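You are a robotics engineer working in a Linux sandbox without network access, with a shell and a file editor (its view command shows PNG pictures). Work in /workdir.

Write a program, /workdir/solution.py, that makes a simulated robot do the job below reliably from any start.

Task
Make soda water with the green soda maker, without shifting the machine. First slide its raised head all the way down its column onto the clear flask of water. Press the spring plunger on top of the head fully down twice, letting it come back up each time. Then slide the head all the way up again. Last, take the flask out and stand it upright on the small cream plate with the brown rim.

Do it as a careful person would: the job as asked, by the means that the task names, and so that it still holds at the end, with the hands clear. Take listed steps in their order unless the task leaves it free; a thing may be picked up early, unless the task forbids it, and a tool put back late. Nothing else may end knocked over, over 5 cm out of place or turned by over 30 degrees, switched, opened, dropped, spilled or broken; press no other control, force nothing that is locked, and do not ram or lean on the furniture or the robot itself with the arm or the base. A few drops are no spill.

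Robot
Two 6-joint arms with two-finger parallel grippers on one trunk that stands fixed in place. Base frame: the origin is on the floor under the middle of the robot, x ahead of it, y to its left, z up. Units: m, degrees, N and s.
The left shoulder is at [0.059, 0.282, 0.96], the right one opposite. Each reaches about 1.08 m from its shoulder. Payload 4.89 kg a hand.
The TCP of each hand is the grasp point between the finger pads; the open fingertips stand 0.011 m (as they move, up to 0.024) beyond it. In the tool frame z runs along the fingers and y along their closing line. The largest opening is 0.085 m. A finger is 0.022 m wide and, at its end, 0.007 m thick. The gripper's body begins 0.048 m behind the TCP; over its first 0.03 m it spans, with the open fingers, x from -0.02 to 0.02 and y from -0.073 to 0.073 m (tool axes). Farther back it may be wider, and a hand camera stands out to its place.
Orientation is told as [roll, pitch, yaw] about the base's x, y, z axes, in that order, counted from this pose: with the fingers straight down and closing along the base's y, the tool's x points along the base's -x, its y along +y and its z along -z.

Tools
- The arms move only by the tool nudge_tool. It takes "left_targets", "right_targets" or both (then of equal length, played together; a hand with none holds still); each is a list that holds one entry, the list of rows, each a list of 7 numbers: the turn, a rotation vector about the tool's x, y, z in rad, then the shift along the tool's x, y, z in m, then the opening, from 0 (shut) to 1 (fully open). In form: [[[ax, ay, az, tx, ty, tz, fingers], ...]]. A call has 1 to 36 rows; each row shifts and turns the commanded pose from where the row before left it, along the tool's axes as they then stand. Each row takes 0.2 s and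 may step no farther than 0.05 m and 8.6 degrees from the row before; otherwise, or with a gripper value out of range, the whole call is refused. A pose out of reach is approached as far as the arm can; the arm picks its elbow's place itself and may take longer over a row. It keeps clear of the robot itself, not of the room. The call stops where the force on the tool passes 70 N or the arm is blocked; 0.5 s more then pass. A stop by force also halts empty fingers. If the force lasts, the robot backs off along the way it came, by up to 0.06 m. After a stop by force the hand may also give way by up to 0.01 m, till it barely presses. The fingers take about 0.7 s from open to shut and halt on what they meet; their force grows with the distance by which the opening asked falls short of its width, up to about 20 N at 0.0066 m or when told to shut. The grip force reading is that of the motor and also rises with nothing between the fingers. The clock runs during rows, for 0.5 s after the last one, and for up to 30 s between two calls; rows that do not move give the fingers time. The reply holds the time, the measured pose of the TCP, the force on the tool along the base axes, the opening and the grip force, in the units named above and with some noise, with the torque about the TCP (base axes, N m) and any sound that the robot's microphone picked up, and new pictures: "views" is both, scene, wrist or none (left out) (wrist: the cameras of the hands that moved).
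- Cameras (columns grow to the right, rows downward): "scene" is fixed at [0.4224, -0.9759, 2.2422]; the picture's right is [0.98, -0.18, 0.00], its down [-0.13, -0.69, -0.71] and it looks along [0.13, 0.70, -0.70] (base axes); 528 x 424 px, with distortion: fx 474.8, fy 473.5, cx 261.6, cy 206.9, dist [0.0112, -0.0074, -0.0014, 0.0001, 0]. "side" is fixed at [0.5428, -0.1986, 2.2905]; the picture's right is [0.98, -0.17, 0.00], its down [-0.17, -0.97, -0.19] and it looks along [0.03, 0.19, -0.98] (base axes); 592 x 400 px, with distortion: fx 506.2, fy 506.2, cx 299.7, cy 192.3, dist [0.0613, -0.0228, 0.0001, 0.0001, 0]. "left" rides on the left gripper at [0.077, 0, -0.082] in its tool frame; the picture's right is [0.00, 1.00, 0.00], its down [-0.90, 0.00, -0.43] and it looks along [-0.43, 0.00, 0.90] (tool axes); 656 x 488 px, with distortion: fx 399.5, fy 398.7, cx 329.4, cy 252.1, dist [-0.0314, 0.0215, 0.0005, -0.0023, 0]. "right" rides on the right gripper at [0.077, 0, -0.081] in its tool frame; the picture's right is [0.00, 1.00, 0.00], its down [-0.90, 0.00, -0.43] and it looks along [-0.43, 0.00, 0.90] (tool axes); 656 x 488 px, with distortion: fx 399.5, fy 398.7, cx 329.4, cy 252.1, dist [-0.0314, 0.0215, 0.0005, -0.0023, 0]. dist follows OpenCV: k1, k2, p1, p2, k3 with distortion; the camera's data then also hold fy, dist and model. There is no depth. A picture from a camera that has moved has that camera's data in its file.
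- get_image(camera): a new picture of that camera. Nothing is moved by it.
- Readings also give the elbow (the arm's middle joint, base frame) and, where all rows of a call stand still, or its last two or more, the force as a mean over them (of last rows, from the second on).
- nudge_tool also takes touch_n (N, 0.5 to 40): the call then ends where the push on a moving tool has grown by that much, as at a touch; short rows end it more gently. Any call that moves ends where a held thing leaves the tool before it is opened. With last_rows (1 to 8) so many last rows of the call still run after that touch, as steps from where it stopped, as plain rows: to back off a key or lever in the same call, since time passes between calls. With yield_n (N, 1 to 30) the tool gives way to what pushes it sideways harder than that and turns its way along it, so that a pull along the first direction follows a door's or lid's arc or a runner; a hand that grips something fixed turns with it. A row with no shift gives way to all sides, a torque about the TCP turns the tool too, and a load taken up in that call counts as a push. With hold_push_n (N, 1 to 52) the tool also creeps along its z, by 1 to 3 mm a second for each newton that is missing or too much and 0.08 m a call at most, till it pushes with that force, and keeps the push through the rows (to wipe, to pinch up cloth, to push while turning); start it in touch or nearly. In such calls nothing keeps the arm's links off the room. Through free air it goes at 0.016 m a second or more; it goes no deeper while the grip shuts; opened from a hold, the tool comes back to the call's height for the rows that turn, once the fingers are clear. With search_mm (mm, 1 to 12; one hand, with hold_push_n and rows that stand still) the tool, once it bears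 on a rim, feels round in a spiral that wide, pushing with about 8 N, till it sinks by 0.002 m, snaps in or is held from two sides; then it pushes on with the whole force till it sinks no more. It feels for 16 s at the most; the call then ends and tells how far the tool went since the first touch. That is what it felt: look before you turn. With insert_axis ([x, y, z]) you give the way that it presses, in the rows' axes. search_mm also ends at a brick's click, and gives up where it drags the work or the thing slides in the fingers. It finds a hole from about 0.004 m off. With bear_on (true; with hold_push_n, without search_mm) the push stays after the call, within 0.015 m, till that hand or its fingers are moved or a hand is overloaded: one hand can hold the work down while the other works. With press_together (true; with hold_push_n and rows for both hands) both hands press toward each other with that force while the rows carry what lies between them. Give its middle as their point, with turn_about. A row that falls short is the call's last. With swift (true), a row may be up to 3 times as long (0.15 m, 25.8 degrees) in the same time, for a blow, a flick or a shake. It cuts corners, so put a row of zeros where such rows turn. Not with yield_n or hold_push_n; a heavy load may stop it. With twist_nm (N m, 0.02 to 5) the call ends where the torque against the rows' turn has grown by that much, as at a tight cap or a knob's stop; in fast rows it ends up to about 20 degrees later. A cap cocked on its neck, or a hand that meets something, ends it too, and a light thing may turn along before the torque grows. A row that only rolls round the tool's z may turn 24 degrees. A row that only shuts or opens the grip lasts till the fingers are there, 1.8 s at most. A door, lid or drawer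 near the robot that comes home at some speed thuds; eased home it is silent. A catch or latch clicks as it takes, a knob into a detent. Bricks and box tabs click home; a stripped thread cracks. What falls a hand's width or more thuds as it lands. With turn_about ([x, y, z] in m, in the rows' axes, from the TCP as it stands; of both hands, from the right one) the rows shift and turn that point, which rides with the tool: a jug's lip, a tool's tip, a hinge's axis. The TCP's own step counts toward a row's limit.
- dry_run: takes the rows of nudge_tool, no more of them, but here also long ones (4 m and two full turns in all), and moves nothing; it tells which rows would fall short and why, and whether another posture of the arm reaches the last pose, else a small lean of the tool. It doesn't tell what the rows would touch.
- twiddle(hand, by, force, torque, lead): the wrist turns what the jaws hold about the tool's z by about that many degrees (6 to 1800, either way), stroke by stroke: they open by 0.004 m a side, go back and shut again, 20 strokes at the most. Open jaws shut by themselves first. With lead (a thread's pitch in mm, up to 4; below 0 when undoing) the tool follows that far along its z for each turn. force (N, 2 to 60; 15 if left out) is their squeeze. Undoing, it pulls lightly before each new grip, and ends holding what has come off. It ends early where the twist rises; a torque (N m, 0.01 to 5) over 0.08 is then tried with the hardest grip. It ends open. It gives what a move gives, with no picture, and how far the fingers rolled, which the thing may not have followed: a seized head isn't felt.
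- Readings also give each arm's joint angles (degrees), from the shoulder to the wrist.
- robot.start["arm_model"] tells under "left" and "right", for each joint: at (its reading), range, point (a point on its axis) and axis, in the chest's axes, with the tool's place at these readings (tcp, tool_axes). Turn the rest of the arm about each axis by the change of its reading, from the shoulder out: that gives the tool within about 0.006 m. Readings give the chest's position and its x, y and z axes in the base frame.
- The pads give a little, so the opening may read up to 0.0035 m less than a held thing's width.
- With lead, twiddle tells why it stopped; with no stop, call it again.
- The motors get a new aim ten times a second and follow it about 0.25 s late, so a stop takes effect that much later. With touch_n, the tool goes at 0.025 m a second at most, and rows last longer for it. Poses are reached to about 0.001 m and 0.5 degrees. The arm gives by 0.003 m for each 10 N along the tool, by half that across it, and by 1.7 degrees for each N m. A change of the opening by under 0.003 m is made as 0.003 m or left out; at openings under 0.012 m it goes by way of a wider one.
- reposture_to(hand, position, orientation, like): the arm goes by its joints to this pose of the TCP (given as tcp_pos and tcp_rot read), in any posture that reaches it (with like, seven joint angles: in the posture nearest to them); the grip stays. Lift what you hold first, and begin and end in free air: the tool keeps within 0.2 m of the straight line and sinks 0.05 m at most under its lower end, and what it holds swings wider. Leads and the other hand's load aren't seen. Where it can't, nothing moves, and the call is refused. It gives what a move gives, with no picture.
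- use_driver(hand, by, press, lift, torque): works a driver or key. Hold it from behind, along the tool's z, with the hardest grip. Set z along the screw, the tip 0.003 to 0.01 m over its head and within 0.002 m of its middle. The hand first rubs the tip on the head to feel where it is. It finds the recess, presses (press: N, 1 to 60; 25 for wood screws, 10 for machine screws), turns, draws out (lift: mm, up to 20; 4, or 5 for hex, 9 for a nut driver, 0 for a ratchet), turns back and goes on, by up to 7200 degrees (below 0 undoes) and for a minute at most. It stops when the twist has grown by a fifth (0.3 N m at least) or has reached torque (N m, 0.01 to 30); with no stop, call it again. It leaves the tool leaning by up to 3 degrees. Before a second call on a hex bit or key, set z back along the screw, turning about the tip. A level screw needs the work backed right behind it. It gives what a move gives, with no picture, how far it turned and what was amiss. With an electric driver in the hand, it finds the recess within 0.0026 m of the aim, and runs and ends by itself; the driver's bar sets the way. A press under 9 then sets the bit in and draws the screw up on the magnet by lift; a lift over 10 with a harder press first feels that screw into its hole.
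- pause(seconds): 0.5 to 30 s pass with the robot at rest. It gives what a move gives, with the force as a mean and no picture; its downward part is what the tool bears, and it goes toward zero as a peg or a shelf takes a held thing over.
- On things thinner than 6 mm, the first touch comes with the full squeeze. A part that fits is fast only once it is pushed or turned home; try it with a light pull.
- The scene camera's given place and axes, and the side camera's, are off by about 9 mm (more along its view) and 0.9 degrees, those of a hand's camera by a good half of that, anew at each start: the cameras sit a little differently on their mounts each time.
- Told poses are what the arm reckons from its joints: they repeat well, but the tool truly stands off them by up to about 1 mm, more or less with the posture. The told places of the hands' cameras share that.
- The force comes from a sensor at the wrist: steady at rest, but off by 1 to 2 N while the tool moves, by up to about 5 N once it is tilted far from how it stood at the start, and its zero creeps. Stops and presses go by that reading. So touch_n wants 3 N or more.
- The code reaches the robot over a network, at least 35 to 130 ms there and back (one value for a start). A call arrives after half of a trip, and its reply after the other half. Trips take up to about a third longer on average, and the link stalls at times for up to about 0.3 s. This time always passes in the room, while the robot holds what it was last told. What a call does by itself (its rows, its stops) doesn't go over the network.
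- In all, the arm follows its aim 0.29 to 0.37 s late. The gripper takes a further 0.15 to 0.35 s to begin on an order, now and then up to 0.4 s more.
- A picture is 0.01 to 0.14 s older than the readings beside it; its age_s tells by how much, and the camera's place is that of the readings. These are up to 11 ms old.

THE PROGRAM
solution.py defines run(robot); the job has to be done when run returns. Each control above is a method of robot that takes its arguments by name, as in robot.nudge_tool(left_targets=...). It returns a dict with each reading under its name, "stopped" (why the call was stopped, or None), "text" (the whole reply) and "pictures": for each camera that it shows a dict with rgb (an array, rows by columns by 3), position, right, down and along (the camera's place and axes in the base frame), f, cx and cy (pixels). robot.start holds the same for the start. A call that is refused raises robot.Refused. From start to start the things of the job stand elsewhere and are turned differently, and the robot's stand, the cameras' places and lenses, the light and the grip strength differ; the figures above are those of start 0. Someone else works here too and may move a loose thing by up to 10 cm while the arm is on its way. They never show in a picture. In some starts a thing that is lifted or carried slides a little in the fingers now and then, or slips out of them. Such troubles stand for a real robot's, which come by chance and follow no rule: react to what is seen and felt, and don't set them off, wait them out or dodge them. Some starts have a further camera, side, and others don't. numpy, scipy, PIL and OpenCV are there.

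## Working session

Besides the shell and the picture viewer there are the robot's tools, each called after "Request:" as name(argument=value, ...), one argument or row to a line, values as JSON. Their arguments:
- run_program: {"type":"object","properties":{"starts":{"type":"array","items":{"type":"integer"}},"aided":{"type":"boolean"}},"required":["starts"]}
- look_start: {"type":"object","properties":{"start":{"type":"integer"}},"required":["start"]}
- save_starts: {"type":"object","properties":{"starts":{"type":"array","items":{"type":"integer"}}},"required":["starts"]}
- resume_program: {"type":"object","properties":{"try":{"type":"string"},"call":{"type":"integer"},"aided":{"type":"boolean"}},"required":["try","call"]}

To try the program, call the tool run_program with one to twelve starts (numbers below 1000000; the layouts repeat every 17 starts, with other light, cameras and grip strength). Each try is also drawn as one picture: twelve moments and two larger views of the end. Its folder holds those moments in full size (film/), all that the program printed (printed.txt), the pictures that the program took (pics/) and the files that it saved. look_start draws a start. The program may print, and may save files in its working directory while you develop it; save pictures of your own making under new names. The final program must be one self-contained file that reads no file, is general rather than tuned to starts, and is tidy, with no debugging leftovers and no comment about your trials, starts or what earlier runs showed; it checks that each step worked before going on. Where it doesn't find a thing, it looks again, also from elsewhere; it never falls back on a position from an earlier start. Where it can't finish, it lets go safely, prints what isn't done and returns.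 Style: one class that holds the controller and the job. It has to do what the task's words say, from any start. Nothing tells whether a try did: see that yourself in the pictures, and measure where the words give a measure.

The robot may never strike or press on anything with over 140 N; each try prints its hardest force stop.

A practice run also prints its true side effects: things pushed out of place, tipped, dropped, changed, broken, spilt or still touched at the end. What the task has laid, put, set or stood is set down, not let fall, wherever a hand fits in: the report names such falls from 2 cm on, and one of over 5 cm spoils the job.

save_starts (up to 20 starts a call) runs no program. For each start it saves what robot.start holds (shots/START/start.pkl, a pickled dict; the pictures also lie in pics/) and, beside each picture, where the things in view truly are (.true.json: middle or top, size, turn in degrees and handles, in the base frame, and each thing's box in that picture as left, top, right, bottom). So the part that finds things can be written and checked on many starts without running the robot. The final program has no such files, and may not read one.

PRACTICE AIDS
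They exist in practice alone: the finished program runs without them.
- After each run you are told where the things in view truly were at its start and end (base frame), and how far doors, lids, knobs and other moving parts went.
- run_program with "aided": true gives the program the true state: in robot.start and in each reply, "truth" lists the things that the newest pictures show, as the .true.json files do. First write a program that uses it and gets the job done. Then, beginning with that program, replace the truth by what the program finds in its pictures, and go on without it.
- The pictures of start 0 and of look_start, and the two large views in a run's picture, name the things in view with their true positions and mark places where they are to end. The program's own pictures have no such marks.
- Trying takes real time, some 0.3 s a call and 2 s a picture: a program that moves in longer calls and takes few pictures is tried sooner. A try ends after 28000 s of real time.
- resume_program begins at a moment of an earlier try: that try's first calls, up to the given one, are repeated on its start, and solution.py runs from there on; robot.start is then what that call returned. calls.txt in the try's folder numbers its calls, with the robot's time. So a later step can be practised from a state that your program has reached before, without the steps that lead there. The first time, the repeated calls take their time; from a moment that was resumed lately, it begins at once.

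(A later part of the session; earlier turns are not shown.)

```bash
cd /workdir && cat dev/sol.py
```

```text
"""Make soda water with the green soda maker and stand the flask on the plate.

The hand on the plate's side does the work, with its camera on top. The other hand
watches the plate, which the working hand cannot see while it holds the flask.
"""
import itertools
import warnings

import cv2
import numpy as np
from scipy.optimize import least_squares
from scipy.spatial.transform import Rotation

UP = np.array([0.0, 0.0, 1.0])
TOOL_DOWN = np.diag([-1.0, 1.0, -1.0])
ROW_TIME = 0.2
JAWS_OPEN = 0.085

# The machine's own frame: origin on the counter under the nozzle, x to its back, z up.
# Parts of the head are given with the head all the way down.
BASE_LOW, BASE_HIGH = np.array([-0.065, -0.065, 0.0]), np.array([0.175, 0.065, 0.018])
HEAD_LOW, HEAD_HIGH = np.array([-0.040, -0.045, 0.245]), np.array([0.137, 0.045, 0.297])
COLUMN_X, COLUMN_RADIUS, COLUMN_HEIGHT = 0.109, 0.049, 0.242
HEAD_TRAVEL = 0.160
TAB_GRIP, TAB_THICKNESS = np.array([-0.072, 0.0, 0.2535]), 0.009
PLUNGER_TOP, PLUNGER_TRAVEL = np.array([0.025, 0.0, 0.3275]), 0.012

FLASK_RADIUS, FLASK_HEIGHT = 0.0365, 0.190
PLATE_RADIUS, PLATE_HEIGHT, PLATE_WELL = 0.095, 0.024, 0.005
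RIM_RADIUS, RIM_HEIGHT = 0.0893, 0.019

PRESS_DIP = 25.0                               # the fingers' slope on the plunger, degrees
PRESS_TIP = np.array([0.031, 0.0, -0.0198])    # their lowest edge, from the TCP
FLASK_DIP = 5.0                                # the fingers' slope on the flask
FLASK_GRIP = np.array([-0.004, 0.0, 0.112])    # the TCP, from the middle of the flask's foot
CARRY_HEIGHT = PLATE_HEIGHT + 0.012            # the carried flask's foot over the counter


def turn(axis, degrees):
    return Rotation.from_euler(axis, degrees, degrees=True).as_matrix()


def tool_axes(heading, dip, roll=180.0):
    """Fingers point along `heading`, `dip` below level; a roll of 180 puts the camera on top."""
    return turn("z", heading) @ turn("y", dip - 90.0) @ TOOL_DOWN @ turn("z", roll)


def ring(radius, angles):
    return radius * np.stack([np.cos(angles), np.sin(angles), np.zeros_like(angles)], axis=-1)


def rounded_box(low, high, radius):
    """Vertices of a box with rounded edges."""
    around = np.radians(np.arange(11.25, 360.0, 22.5))
    ball = np.vstack([ring(np.cos(a), around) + np.sin(a) * UP
                      for a in np.radians(np.arange(-78.75, 90.0, 22.5))])
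    return (low + high) / 2 + np.sign(ball) * ((high - low) / 2 - radius) + radius * ball


def grid(*axes):
    return np.stack(np.meshgrid(*axes, indexing="ij"), axis=-1)


def ramp(value, low, high):
    return np.clip((value - low) / (high - low), 0.0, 1.0)


def sample(image, pixels):
    """Bilinear values of an image at pixel positions of any shape."""
    flat = pixels.reshape(-1, 2).astype(np.float32)
    padded = np.pad(flat, ((0, -len(flat) % 512), (0, 0))).reshape(-1, 512, 2)
    values = cv2.remap(image, padded, None, cv2.INTER_LINEAR)
    return values.reshape(-1)[:len(flat)].reshape(pixels.shape[:-1])


def without_cast(colour):
    """The picture with its commonest near-grey tint made grey."""
    pixels = colour[::4, ::4].reshape(-1, 3)
    pixels = pixels[(pixels.min(1) > 25) & (pixels.max(1) < 235)]
    tints, cast = np.log(pixels / pixels[:, 1:2]), np.zeros(3, np.float32)
    for reach in (0.2, 0.14, 0.1, 0.07):
        near = np.linalg.norm(tints - cast, axis=1) < reach
        if near.sum() > 200:
            cast = tints[near].mean(0)
    return colour / np.exp(np.clip(cast, -0.12, 0.12))


class SodaJob:
    def __init__(self, robot):
        self.robot = robot
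        self.reading = robot.start
        self.hand, self.watcher, self.side = "right", "left", -1.0
        self.aim = {hand: self.pose(hand) for hand in ("left", "right")}
        self.opening = {"left": 1.0, "right": 1.0}
        self.mount = np.zeros(6)         # shift and turn of the working hand's camera on its mount
        self.origin, self.heading = None, 0.0
        self.lift = HEAD_TRAVEL          # how high the head stands on its column
        self.flask = self.plate = None
        self.plate_offset = np.zeros(3)  # what the watching camera misjudges the plate by
        self.holding = None

    # ------------------------------------------------------------------ controller

    def pose(self, hand=None):
        hand = hand or self.hand
        return np.array(self.reading[hand + "_tcp_pos"]), turn("xyz", self.reading[hand + "_tcp_rot"]) @ TOOL_DOWN

    def force(self):
        """The upward force on the working hand, with the sensor's offset."""
        return self.reading[self.hand + "_ft_force"][2]

    def width(self):
        return self.reading[self.hand + "_width"]

    def nudge(self, poses, rest, hand=None, **options):
        """Go through the poses, one a row, then stand still for `rest` rows. False if stopped."""
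        hand = hand or self.hand
        position, axes = self.aim[hand]
        rows = []
        for next_position, next_axes in poses + [poses[-1] if poses else self.aim[hand]] * rest:
            step = np.r_[Rotation.from_matrix(axes.T @ next_axes).as_rotvec(), (next_position - position) @ axes]
            rows.append(step.tolist() + [self.opening[hand]])
            position, axes = next_position, next_axes
        self.reading = self.robot.nudge_tool(**{hand + "_targets": [rows]}, **options)
        self.aim[hand] = self.pose(hand) if self.reading["stopped"] else (position, axes)
        return not self.reading["stopped"]

    def move(self, position, axes=None, speed=0.15, rest=1, hand=None, **options):
        """Move along a straight line, easing in and out. False if stopped."""
        start, start_axes = self.aim[hand or self.hand]
        swing = Rotation.from_matrix(start_axes.T @ (start_axes if axes is None else axes)).as_rotvec()
        seconds = max(np.linalg.norm(position - start) / speed, np.degrees(np.linalg.norm(swing)) / 26.0)
        count = int(np.clip(np.ceil(seconds / ROW_TIME), 1, 36 - rest))
        shares = (1 - np.cos(np.pi * np.arange(1, count + 1) / count)) / 2
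        poses = [(start + s * (position - start), start_axes @ Rotation.from_rotvec(s * swing).as_matrix())
                 for s in shares]
        return self.nudge(poses, rest, hand, **options)

    def go(self, position, axes=None, speed=0.15, rest=1, hand=None):
        """A move through free air, which has to arrive."""
        if not self.move(position, axes, speed, rest, hand) or np.linalg.norm(self.pose(hand)[0] - position) > 0.01:
            raise RuntimeError(f"the arm did not get to {np.round(position, 2)}")

    def creep(self, rise):
        """A small step up or down; gives the force once the hand is at rest."""
        position, axes = self.aim[self.hand]
        self.nudge([(position + rise * UP, axes)], 4)
        return self.force()

    def grip(self, width):
        self.opening[self.hand] = width / JAWS_OPEN
        self.nudge([], 5)
        return self.width()

    def back_off(self, distance):
        """Draw the hand back, level, against the way its fingers point."""
        position, axes = self.aim[self.hand]
        ahead = axes[:, 2] * [1.0, 1.0, 0.0]
        self.go(position - distance * ahead / np.linalg.norm(ahead), speed=0.07, rest=0)

    def face(self, point, swing, distance, dip=0.0):
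        """Look at a point from the machine's front, swung by some degrees toward the hand's own side."""
        heading = self.heading - self.side * swing
        self.go(point - ring(distance, np.radians(heading)), tool_axes(heading, dip))
        return self.look()

    # ------------------------------------------------------------------ cameras

    def view(self, camera, picture):
        """A picture with its camera's axes and a mask of what the fingers leave free."""
        u, _, v = np.linalg.svd(np.column_stack([picture[k] for k in ("right", "down", "along")]))
        view = dict(picture, camera=camera, axes=u @ v, free=np.ones(picture["rgb"].shape[:2], np.float32))
        view["colour"] = without_cast(cv2.GaussianBlur(picture["rgb"].astype(np.float32), (0, 0), 0.7))
        if camera in self.aim:
            position, axes = self.pose(camera)
            gap = self.reading[camera + "_width"] / 2 - 0.003
            tip = 0.027 - 0.011 * (gap / 0.04) ** 2
            for sign in (-1.0, 1.0):
                finger = np.vstack([grid([-0.014, 0.014], [gap, gap + 0.016], [tip]).reshape(-1, 3),
                                    grid([-0.022, 0.022], [gap, 0.076], [-0.035]).reshape(-1, 3)])
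                pixels, _ = self.project(view, position + (finger * [1.0, sign, 1.0]) @ axes.T)
                cv2.fillConvexPoly(view["free"], cv2.convexHull(pixels.astype(np.int32)), 0.0)
        return view

    def look(self, camera=None):
        camera = camera or self.hand
        return self.view(camera, self.robot.get_image(camera=camera)["pictures"][camera])

    def camera_pose(self, view):
        if view["camera"] != self.hand:
            return view["position"], view["axes"]
        return (view["position"] + view["axes"] @ self.mount[:3],
                view["axes"] @ Rotation.from_rotvec(self.mount[3:]).as_matrix())

    def project(self, view, points):
        """Pixel positions of points, and whether each is in the picture and clear of the fingers."""
        position, axes = self.camera_pose(view)
        local = (points - position) @ axes
        depth = np.maximum(local[..., 2], 0.01)
        x, y = np.clip(local[..., 0] / depth, -3, 3), np.clip(local[..., 1] / depth, -3, 3)
        k1, k2, p1, p2, k3 = view.get("dist", np.zeros(5))
        r2 = np.minimum(x * x + y * y, 1.5)
        radial = 1 + r2 * (k1 + r2 * (k2 + r2 * k3))
        pixels = np.stack([view["cx"] + view["f"] * (x * radial + 2 * p1 * x * y + p2 * (r2 + 2 * x * x)),
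                           view["cy"] + view.get("fy", view["f"]) * (y * radial + 2 * p2 * x * y + p1 * (r2 + 2 * y * y))],
                          axis=-1)
        return pixels, (local[..., 2] > 0.01) & (sample(view["free"], pixels) > 0.99)

    def calibrate(self, views):
        """Find how the hand's camera sits on its mount: rays to a feature seen twice have to meet."""
        sift = cv2.SIFT_create(1200, contrastThreshold=0.015)
        features = []
        for view in views:
            grey = cv2.cvtColor(view["rgb"], cv2.COLOR_RGB2GRAY)
            points, codes = sift.detectAndCompute(grey, cv2.erode(view["free"].astype(np.uint8), np.ones((15, 15))))
            if len(points) > 10:
                matrix = np.array([[view["f"], 0, view["cx"]], [0, view.get("fy", view["f"]), view["cy"]], [0, 0, 1]])
                flat = cv2.undistortPoints(np.array([[p.pt] for p in points]), matrix, view.get("dist"))
                rays = np.column_stack([flat.reshape(-1, 2), np.ones(len(points))])
                features.append((view, rays / np.linalg.norm(rays, axis=1, keepdims=True), codes))
        pairs = []
        for (a, rays_a, codes_a), (b, rays_b, codes_b) in itertools.combinations(features, 2):
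            if np.linalg.norm(a["position"] - b["position"]) > 0.04:
                matches = [m for m, n in cv2.BFMatcher().knnMatch(codes_a, codes_b, 2) if m.distance < 0.75 * n.distance]
                pairs.append((a, rays_a[[m.queryIdx for m in matches]], b, rays_b[[m.trainIdx for m in matches]]))

        def misses(mount):
            self.mount = mount
            errors = [mount / 0.015]
            for a, rays_a, b, rays_b in pairs:
                (from_a, axes_a), (from_b, axes_b) = self.camera_pose(a), self.camera_pose(b)
                to_b = rays_b @ axes_b.T
                plane_a, plane_b = np.cross(from_b - from_a, rays_a @ axes_a.T), np.cross(from_b - from_a, to_b)
                errors.append(a["f"] * (plane_a * to_b).sum(1) / np.sqrt((plane_a ** 2 + plane_b ** 2).sum(1)))
            return np.concatenate(errors)

        mount = np.zeros(6)
        for scale in (4.0, 2.0, 1.0, 0.5):
            mount = least_squares(misses, mount, loss="cauchy", f_scale=scale, x_scale=0.005, ftol=1e-4).x
        return (np.abs(misses(mount)) < 1.0).sum() >= 60

    # ------------------------------------------------------------------ finding the machine

    def at_machine(self, local):
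        return self.origin + np.asarray(local) @ turn("z", self.heading).T

    @staticmethod
    def greenness(view):
        red, green, blue = cv2.split(view["colour"])
        return ramp(np.minimum(green - red, 5 * (green - blue)) / (green + red + 20), 0.03, 0.12)

    def scan_for_machine(self, views, low, high, cell, headings):
        """Place the machine's origin between `low` and `high` where most of it falls on green."""
        body = np.vstack([
            grid(np.linspace(-0.025, 0.12, 6), [-0.03, 0.03], self.lift + np.array([0.258, 0.285])).reshape(-1, 3),
            *[ring(0.035, np.radians([0.0, 90.0, 180.0, 270.0])) + [COLUMN_X, 0.0, z] for z in (0.05, 0.14, 0.23)],
            grid([-0.055, -0.02, 0.02, 0.06], [-0.055, 0.055], [0.012]).reshape(-1, 3),
            grid([-0.055], [-0.02, 0.02], [0.012]).reshape(-1, 3)])
        shifts = np.round([body @ turn("z", h).T / cell for h in headings]).astype(int)
        first, last = shifts.min((0, 1)), shifts.max((0, 1))
        size = np.round((high - low) / cell).astype(int) + 1
        cells = low + cell * grid(*[np.arange(a, n + b) for a, b, n in zip(first, last, size)])
        green = np.zeros(cells.shape[:3], np.float32)
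        for view in views:
            pixels, seen = self.project(view, cells)
            green += seen * (sample(self.greenness(view), pixels) - 0.3)
        scores = np.array([sum(green[i:i + size[0], j:j + size[1], k:k + size[2]] for i, j, k in shift - first)
                           for shift in shifts]) / len(body)
        best = np.unravel_index(scores.argmax(), scores.shape)
        self.score = scores[best]
        if scores[best] < 0.25:
            return False
        self.origin, self.heading = low + cell * np.array(best[1:]), float(headings[best[0]])
        return True

    def machine_edges(self, view, reach):
        """Points on the outlines of head, column and base, with the green's edge that lies nearest.

        Gives the points (machine frame), whether each is on the head, the outline's normals,
        the edges' pixels and whether an edge was found within `reach` pixels."""
        column = ring(COLUMN_RADIUS, np.radians(np.arange(0.0, 360.0, 7.5))) + [COLUMN_X, 0.0, 0.0]
        parts = [rounded_box(HEAD_LOW, HEAD_HIGH, 0.014) + self.lift * UP,
                 np.vstack([column + BASE_HIGH[2] * UP, column + COLUMN_HEIGHT * UP]),
                 rounded_box(BASE_LOW, BASE_HIGH, 0.005)]
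        points, normals, on_head = [], [], []
        for part in parts:
            pixels, _ = self.project(view, self.at_machine(part))
            start = cv2.convexHull(pixels.astype(np.float32), returnPoints=False).ravel()
            end = np.roll(start, -1)
            sides = pixels[end] - pixels[start]
< truncated lines 292-383 >
....pi / 2)))
        total, count = 0.0, 0.0
        for points, tangent in pieces:
            pixels, seen = self.project(view, feet[:, None] + points)
            step = self.project(view, feet[:, None] + points + 0.001 * tangent)[0] - pixels
            angle = 2 * np.arctan2(step[..., 1], step[..., 0])
            total += (-seen.astype(float) * (sample(cos2, pixels) * np.cos(angle) + sample(sin2, pixels) * np.sin(angle))).sum(1)
            count += seen.sum(1)
        return total / np.maximum(count, 50)

    def find_flask(self, views, near, reach):
        """The foot of the upright flask within `reach` of a point; None if it is not seen there."""
        for span, cell, blur in ((reach, 0.003, 1.5), (0.005, 0.0005, 0.5)):
            steps = np.arange(-span, span + cell / 2, cell)
            feet = self.ground(near + grid(steps, steps, [0.0]).reshape(-1, 3))
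            scores = np.mean([self.flask_match(view, feet, blur) for view in views], axis=0)
            near = feet[scores.argmax()]
            if cell == 0.003: self.scores = (feet, scores)
        self.score = scores.max()
        return near if scores.max() > 0.3 else None

    # ------------------------------------------------------------------ looking round

    def first_look(self):
        """Find machine and plate roughly, choose the hands and turn the working hand's camera up."""
        views = [self.view(camera, picture) for camera, picture in self.robot.start["pictures"].items()]
        cameras = [view["camera"] for view in views]
        for swing in (20.0, -15.0, None):
            if self.scan_for_machine(views, np.array([0.5, -0.4, 0.7]), np.array([1.0, 0.4, 1.1]),
                                     0.0125, np.arange(-45, 46, 15)):
                sightings = [(self.find_plate(view), self.score) for view in views]
                self.plate = max(sightings, key=lambda sighting: sighting[1])[0]
                if self.plate is not None:
                    break
            if swing is None:
                raise RuntimeError("the soda maker and the plate were not both found")
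            for hand, side in (("left", 1.0), ("right", -1.0)):
                self.go(np.array([0.44, 0.26 * side, 1.3]), tool_axes(-side * swing, 60.0, 0.0), hand=hand)
            views += [self.look(camera) for camera in cameras]
        if self.plate[1] > self.origin[1]:
            self.hand, self.watcher, self.side = "left", "right", 1.0
        self.post_watcher(0.0)
        with warnings.catch_warnings():
            warnings.simplefilter("ignore")
            angles = Rotation.from_matrix(tool_axes(-45.0 * self.side, 15.0) @ TOOL_DOWN).as_euler("xyz", degrees=True)
        self.reading = self.robot.reposture_to(hand=self.hand, position=[0.42, 0.05 * self.side, 1.3],
                                               orientation=angles.tolist(), like=[18, -14, 0, 91, -29, -64, -7])
        self.aim[self.hand] = self.pose()
        return [view for view in views if view["camera"] == self.hand]

    def post_watcher(self, rise):
        """Put the other hand out of the way, with its camera on the plate."""
        position = np.array([self.origin[0] - 0.21, self.origin[1] - 0.26 * self.side, self.origin[2] + 0.38 + rise])
        sight = self.plate - position
        heading = np.degrees(np.arctan2(sight[1], sight[0]))
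        self.go(position, tool_axes(heading, 58.0, 0.0), hand=self.watcher)

    def survey_machine(self, views=()):
        """Measure the machine, and the flask in it, from close by."""
        self.opening[self.hand] = 1.0
        for swing, distance in ((35.0, 0.28), (20.0, 0.32), (45.0, 0.30)):
            middle = self.origin + 0.37 * UP
            close = [self.face(middle, swing, distance), self.face(middle - 0.05 * UP, 0.0, distance - 0.03)]
            self.go(middle - ring(0.22, np.radians(self.heading)), tool_axes(self.heading, 0.0, 180.0 + 90.0 * self.side))
            views = [*views, *close, self.look()]
            slack = np.array([0.12, 0.12, 0.06])
            if self.calibrate(views) and self.scan_for_machine(views[-3:], self.origin - slack, self.origin + slack,
                                                               0.006, self.heading + np.arange(-20, 21, 5)):
                self.fit_machine(views[-3:])
                if all(self.machine_in_place(view) for view in close):
                    return close
        raise RuntimeError("the soda maker could not be measured")

    def survey_plate(self):
        """Measure the plate with the working hand, and learn how the watching camera misjudges it."""
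        for attempt, (sideways, distance) in enumerate(((0.0, 0.22), (0.1, 0.27), (-0.1, 0.27), (0.0, 0.27))):
            spot = np.array([min(self.plate[0], self.origin[0] + 0.03), self.plate[1] + sideways, self.origin[2] + 0.27])
            plate = self.find_plate(self.face(spot, 0.0, distance, 20.0))
            if plate is not None:
                self.plate = plate
                watched = self.find_plate(self.look(self.watcher))
                if watched is not None and np.linalg.norm(watched - plate) < 0.045:
                    self.plate_offset = watched - plate
                    return
                self.post_watcher(0.03 * (attempt + 1))
        raise RuntimeError("the plate was not seen by both hands")

    def watch_plate(self):
        """Where the plate is now, as the other hand sees it."""
        for rise in (None, 0.05, 0.1):
            if rise is not None:
                self.post_watcher(rise)
            watched = self.find_plate(self.look(self.watcher))
            if watched is not None:
                self.plate = watched - self.plate_offset
                return self.plate
        raise RuntimeError("the plate was lost from view")

    def survey_flask(self):
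        """Find the standing flask from two sides, near where it last was."""
        self.opening[self.hand] = 1.0
        for swing, distance, reach in ((25.0, 0.22, 0.12), (-15.0, 0.26, 0.2), (35.0, 0.26, 0.2)):
            middle = self.ground(self.flask) + 0.2 * UP
            views = [self.face(middle, s, distance, FLASK_DIP) for s in (swing, 0.0)]
            flask = self.find_flask(views, self.flask, reach)
            if flask is not None:
                self.flask = flask
                return views
        raise RuntimeError("the flask was not found standing")

    # ------------------------------------------------------------------ head and plunger

    def slide_head(self, way):
        """Pinch the head's tab and slide it to its lower (-1) or upper (+1) stop."""
        goal = HEAD_TRAVEL * (way > 0)
        for _ in range(3):
            tab = self.at_machine(TAB_GRIP + self.lift * UP)
            self.opening[self.hand] = 0.5
            self.go(tab - ring(0.1, np.radians(self.heading)), tool_axes(self.heading, 0.0, 180.0 + 90.0 * self.side))
            if self.machine_in_place(self.look()):
                pinched = self.move(tab, speed=0.04, touch_n=5.0) and abs(self.grip(0.0) - TAB_THICKNESS) < 0.004
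                at_stop = pinched and self.run_to_stop(way, goal)
                self.grip(JAWS_OPEN / 2)
                self.back_off(0.1)
                if at_stop and self.machine_in_place(self.look()):
                    return
            self.survey_machine()
        raise RuntimeError("the head did not get to its stop")

    def run_to_stop(self, way, goal):
        """Slide the pinched head to just short of its stop and feel for that.

        The upper stop is met gently, for a harder pull would tip the machine."""
        height, lift = self.pose()[0][2], self.lift
        end = self.aim[self.hand][0] + (goal - lift) * UP
        if abs(goal - lift) > 0.01:
            self.creep(0.005 * way)
            self.move(end - 0.004 * way * UP, speed=0.04, rest=0, touch_n=6.0)
        sliding = self.creep(0.0)
        for _ in range(14):
            resistance = way * (sliding - self.creep(0.001 * way))
            self.lift = lift + self.pose()[0][2] - height
            short = way * (goal - self.lift)
            if resistance > (2.0 if way > 0 and short < 0.0015 else 5.0):
                self.move(self.pose()[0])
                if abs(short) < 0.005:
                    self.lift = goal
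                return abs(short) < 0.005
        return False

    def press_plunger(self):
        """Press the plunger down to its stop with the shut fingers, and let it come up again."""
        for _ in range(3):
            top = self.at_machine(PLUNGER_TOP - PRESS_TIP)
            if np.linalg.norm(self.aim[self.hand][0] - top) > 0.03:
                self.opening[self.hand] = 0.0
                self.go(top + 0.04 * UP - ring(0.14, np.radians(self.heading)), tool_axes(self.heading, PRESS_DIP))
                if not self.machine_in_place(self.look()):
                    self.survey_machine()
                    continue
                self.go(top + 0.02 * UP, speed=0.1)
            self.go(top + 0.005 * UP, speed=0.03, rest=4)
            free, push, depth, at_stop = self.force(), 0.0, -0.005, False
            while not at_stop and push < 50.0 and depth < PLUNGER_TRAVEL + 0.008 and not self.reading["stopped"]:
                last_push, last_depth = push, depth
                push, depth = self.creep(-0.003) - free, top[2] - self.pose()[0][2]
                at_stop = depth > PLUNGER_TRAVEL - 0.003 and depth - last_depth < 0.0008 and push - last_push > 3.0
            self.move(top - 0.005 * UP, speed=0.02, rest=4)
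            springs_back = self.force() - free > 1.0
            self.go(top + 0.012 * UP, speed=0.03, rest=3)
            if at_stop and not springs_back:
                raise RuntimeError("the plunger did not come back up")
            if at_stop:
                return
            self.back_off(0.16)
            self.survey_machine()
        raise RuntimeError("the plunger did not get to its stop")

    # ------------------------------------------------------------------ flask

    def take_flask(self):
        """Grip the flask round its middle; it is looked at again up to the moment the fingers shut."""
        for _ in range(4):
            views = self.survey_flask()
            axes, ahead = tool_axes(self.heading, FLASK_DIP), ring(1.0, np.radians(self.heading))
            offset = turn("z", self.heading) @ FLASK_GRIP
            self.go(self.flask + offset - 0.1 * ahead, axes, speed=0.1)
            views.append(self.look())
            if self.find_flask(views[-1:], self.flask, 0.006) is not None:
                self.flask = self.find_flask(views, self.flask, 0.006)
                self.go(self.flask + offset, speed=0.05, rest=4)
                empty = self.force()
                if self.find_flask([self.look()], self.flask, 0.003) is not None:
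                    if abs(self.grip(0.0) - 2 * FLASK_RADIUS) < 0.004:
                        self.holding = {"offset": offset, "empty": empty}
                        return
                    self.grip(JAWS_OPEN)
            self.back_off(0.1)
        raise RuntimeError("the flask could not be gripped")

    def foot(self):
        return self.pose()[0] - self.holding["offset"]

    def still_held(self):
        """Whether the flask is in the fingers; notes how far it has slid in them."""
        self.flask = self.foot()
        if abs(self.width() - 2 * FLASK_RADIUS) > 0.004:
            return False
        ahead = ring(1.0, np.radians(self.heading))
        shifts = grid(np.arange(-0.012, 0.0121, 0.001), np.arange(-0.05, 0.006, 0.0005)).reshape(-1, 2)
        feet = self.flask + shifts @ [ahead, UP]
        scores = self.flask_match(self.look(), feet, 1.0)
        self.score = (scores.max(), shifts[scores.argmax()])
        if scores.max() > 0.25:
            self.holding["offset"] = self.holding["offset"] - shifts[scores.argmax(), 1] * UP
        return True

    def carry(self, foot):
        """Bring the flask's foot to a point, in short guarded stretches. False if it slipped out."""
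        for _ in range(16):
            way = foot - self.foot()
            if np.linalg.norm(way) < 0.003:
                return True
            if abs(way[2]) > 0.003:
                way = way[2] * UP
            way *= min(1.0, 0.06 / np.linalg.norm(way))
            self.move(self.pose()[0] + way, speed=0.03, rest=0, touch_n=3.5)
            if not self.still_held():
                return False
        raise RuntimeError("something is in the flask's way")

    def set_down(self):
        """Lower the flask until what is below bears its weight."""
        drop = self.foot()[2] - self.ground(self.foot())[2]
        self.move(self.pose()[0] - (drop + 0.01) * UP, speed=0.015, rest=0, touch_n=3.0)
        for _ in range(15):
            if self.creep(-0.001) > self.holding["empty"] - 1.0:
                return True
        return False

    def let_go(self):
        self.flask = self.ground(self.foot())
        self.move(self.pose()[0])
        self.grip(JAWS_OPEN)
        self.holding = None
        self.back_off(0.13)

    def bring_to_plate(self):
        """Take the held flask out sideways and set it down in the middle of the plate."""
        local = (self.foot() - self.origin) @ turn("z", self.heading)
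        if abs(local[1]) < 0.05:
            for y in (local[1], 0.06 * self.side):
                if not self.carry(self.at_machine([local[0], y, BASE_HIGH[2] + 0.009])):
                    return False
        for _ in range(4):
            goal = self.watch_plate()
            if not self.carry(goal + CARRY_HEIGHT * UP):
                return False
            if np.linalg.norm(self.watch_plate() - goal) < 0.01:
                if self.set_down() and np.linalg.norm(self.watch_plate() - goal) < 0.015:
                    return True
        raise RuntimeError("the flask could not be set down on the plate")

    def serve_flask(self):
        for _ in range(4):
            self.survey_plate()
            self.take_flask()
            placed = self.bring_to_plate()
            self.let_go()
            if placed:
                views = self.survey_flask()
                plate = self.find_plate(views[-1])
                self.plate = self.watch_plate() if plate is None else plate
                if np.linalg.norm((self.flask - self.plate)[:2]) < 0.02:
                    return
        raise RuntimeError("the flask does not stand on the plate")

    # ------------------------------------------------------------------ the job

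    def prepare(self):
        views = self.survey_machine(self.first_look())
        self.flask = self.find_flask(views, self.origin, 0.12)
        if self.flask is None:
            self.flask = self.ground(self.origin)
            self.survey_flask()

    def run(self):
        self.prepare()
        self.slide_head(-1)
        self.press_plunger()
        self.press_plunger()
        self.back_off(0.16)
        self.slide_head(1)
        self.serve_flask()


def run(robot):
    SodaJob(robot).run()
```

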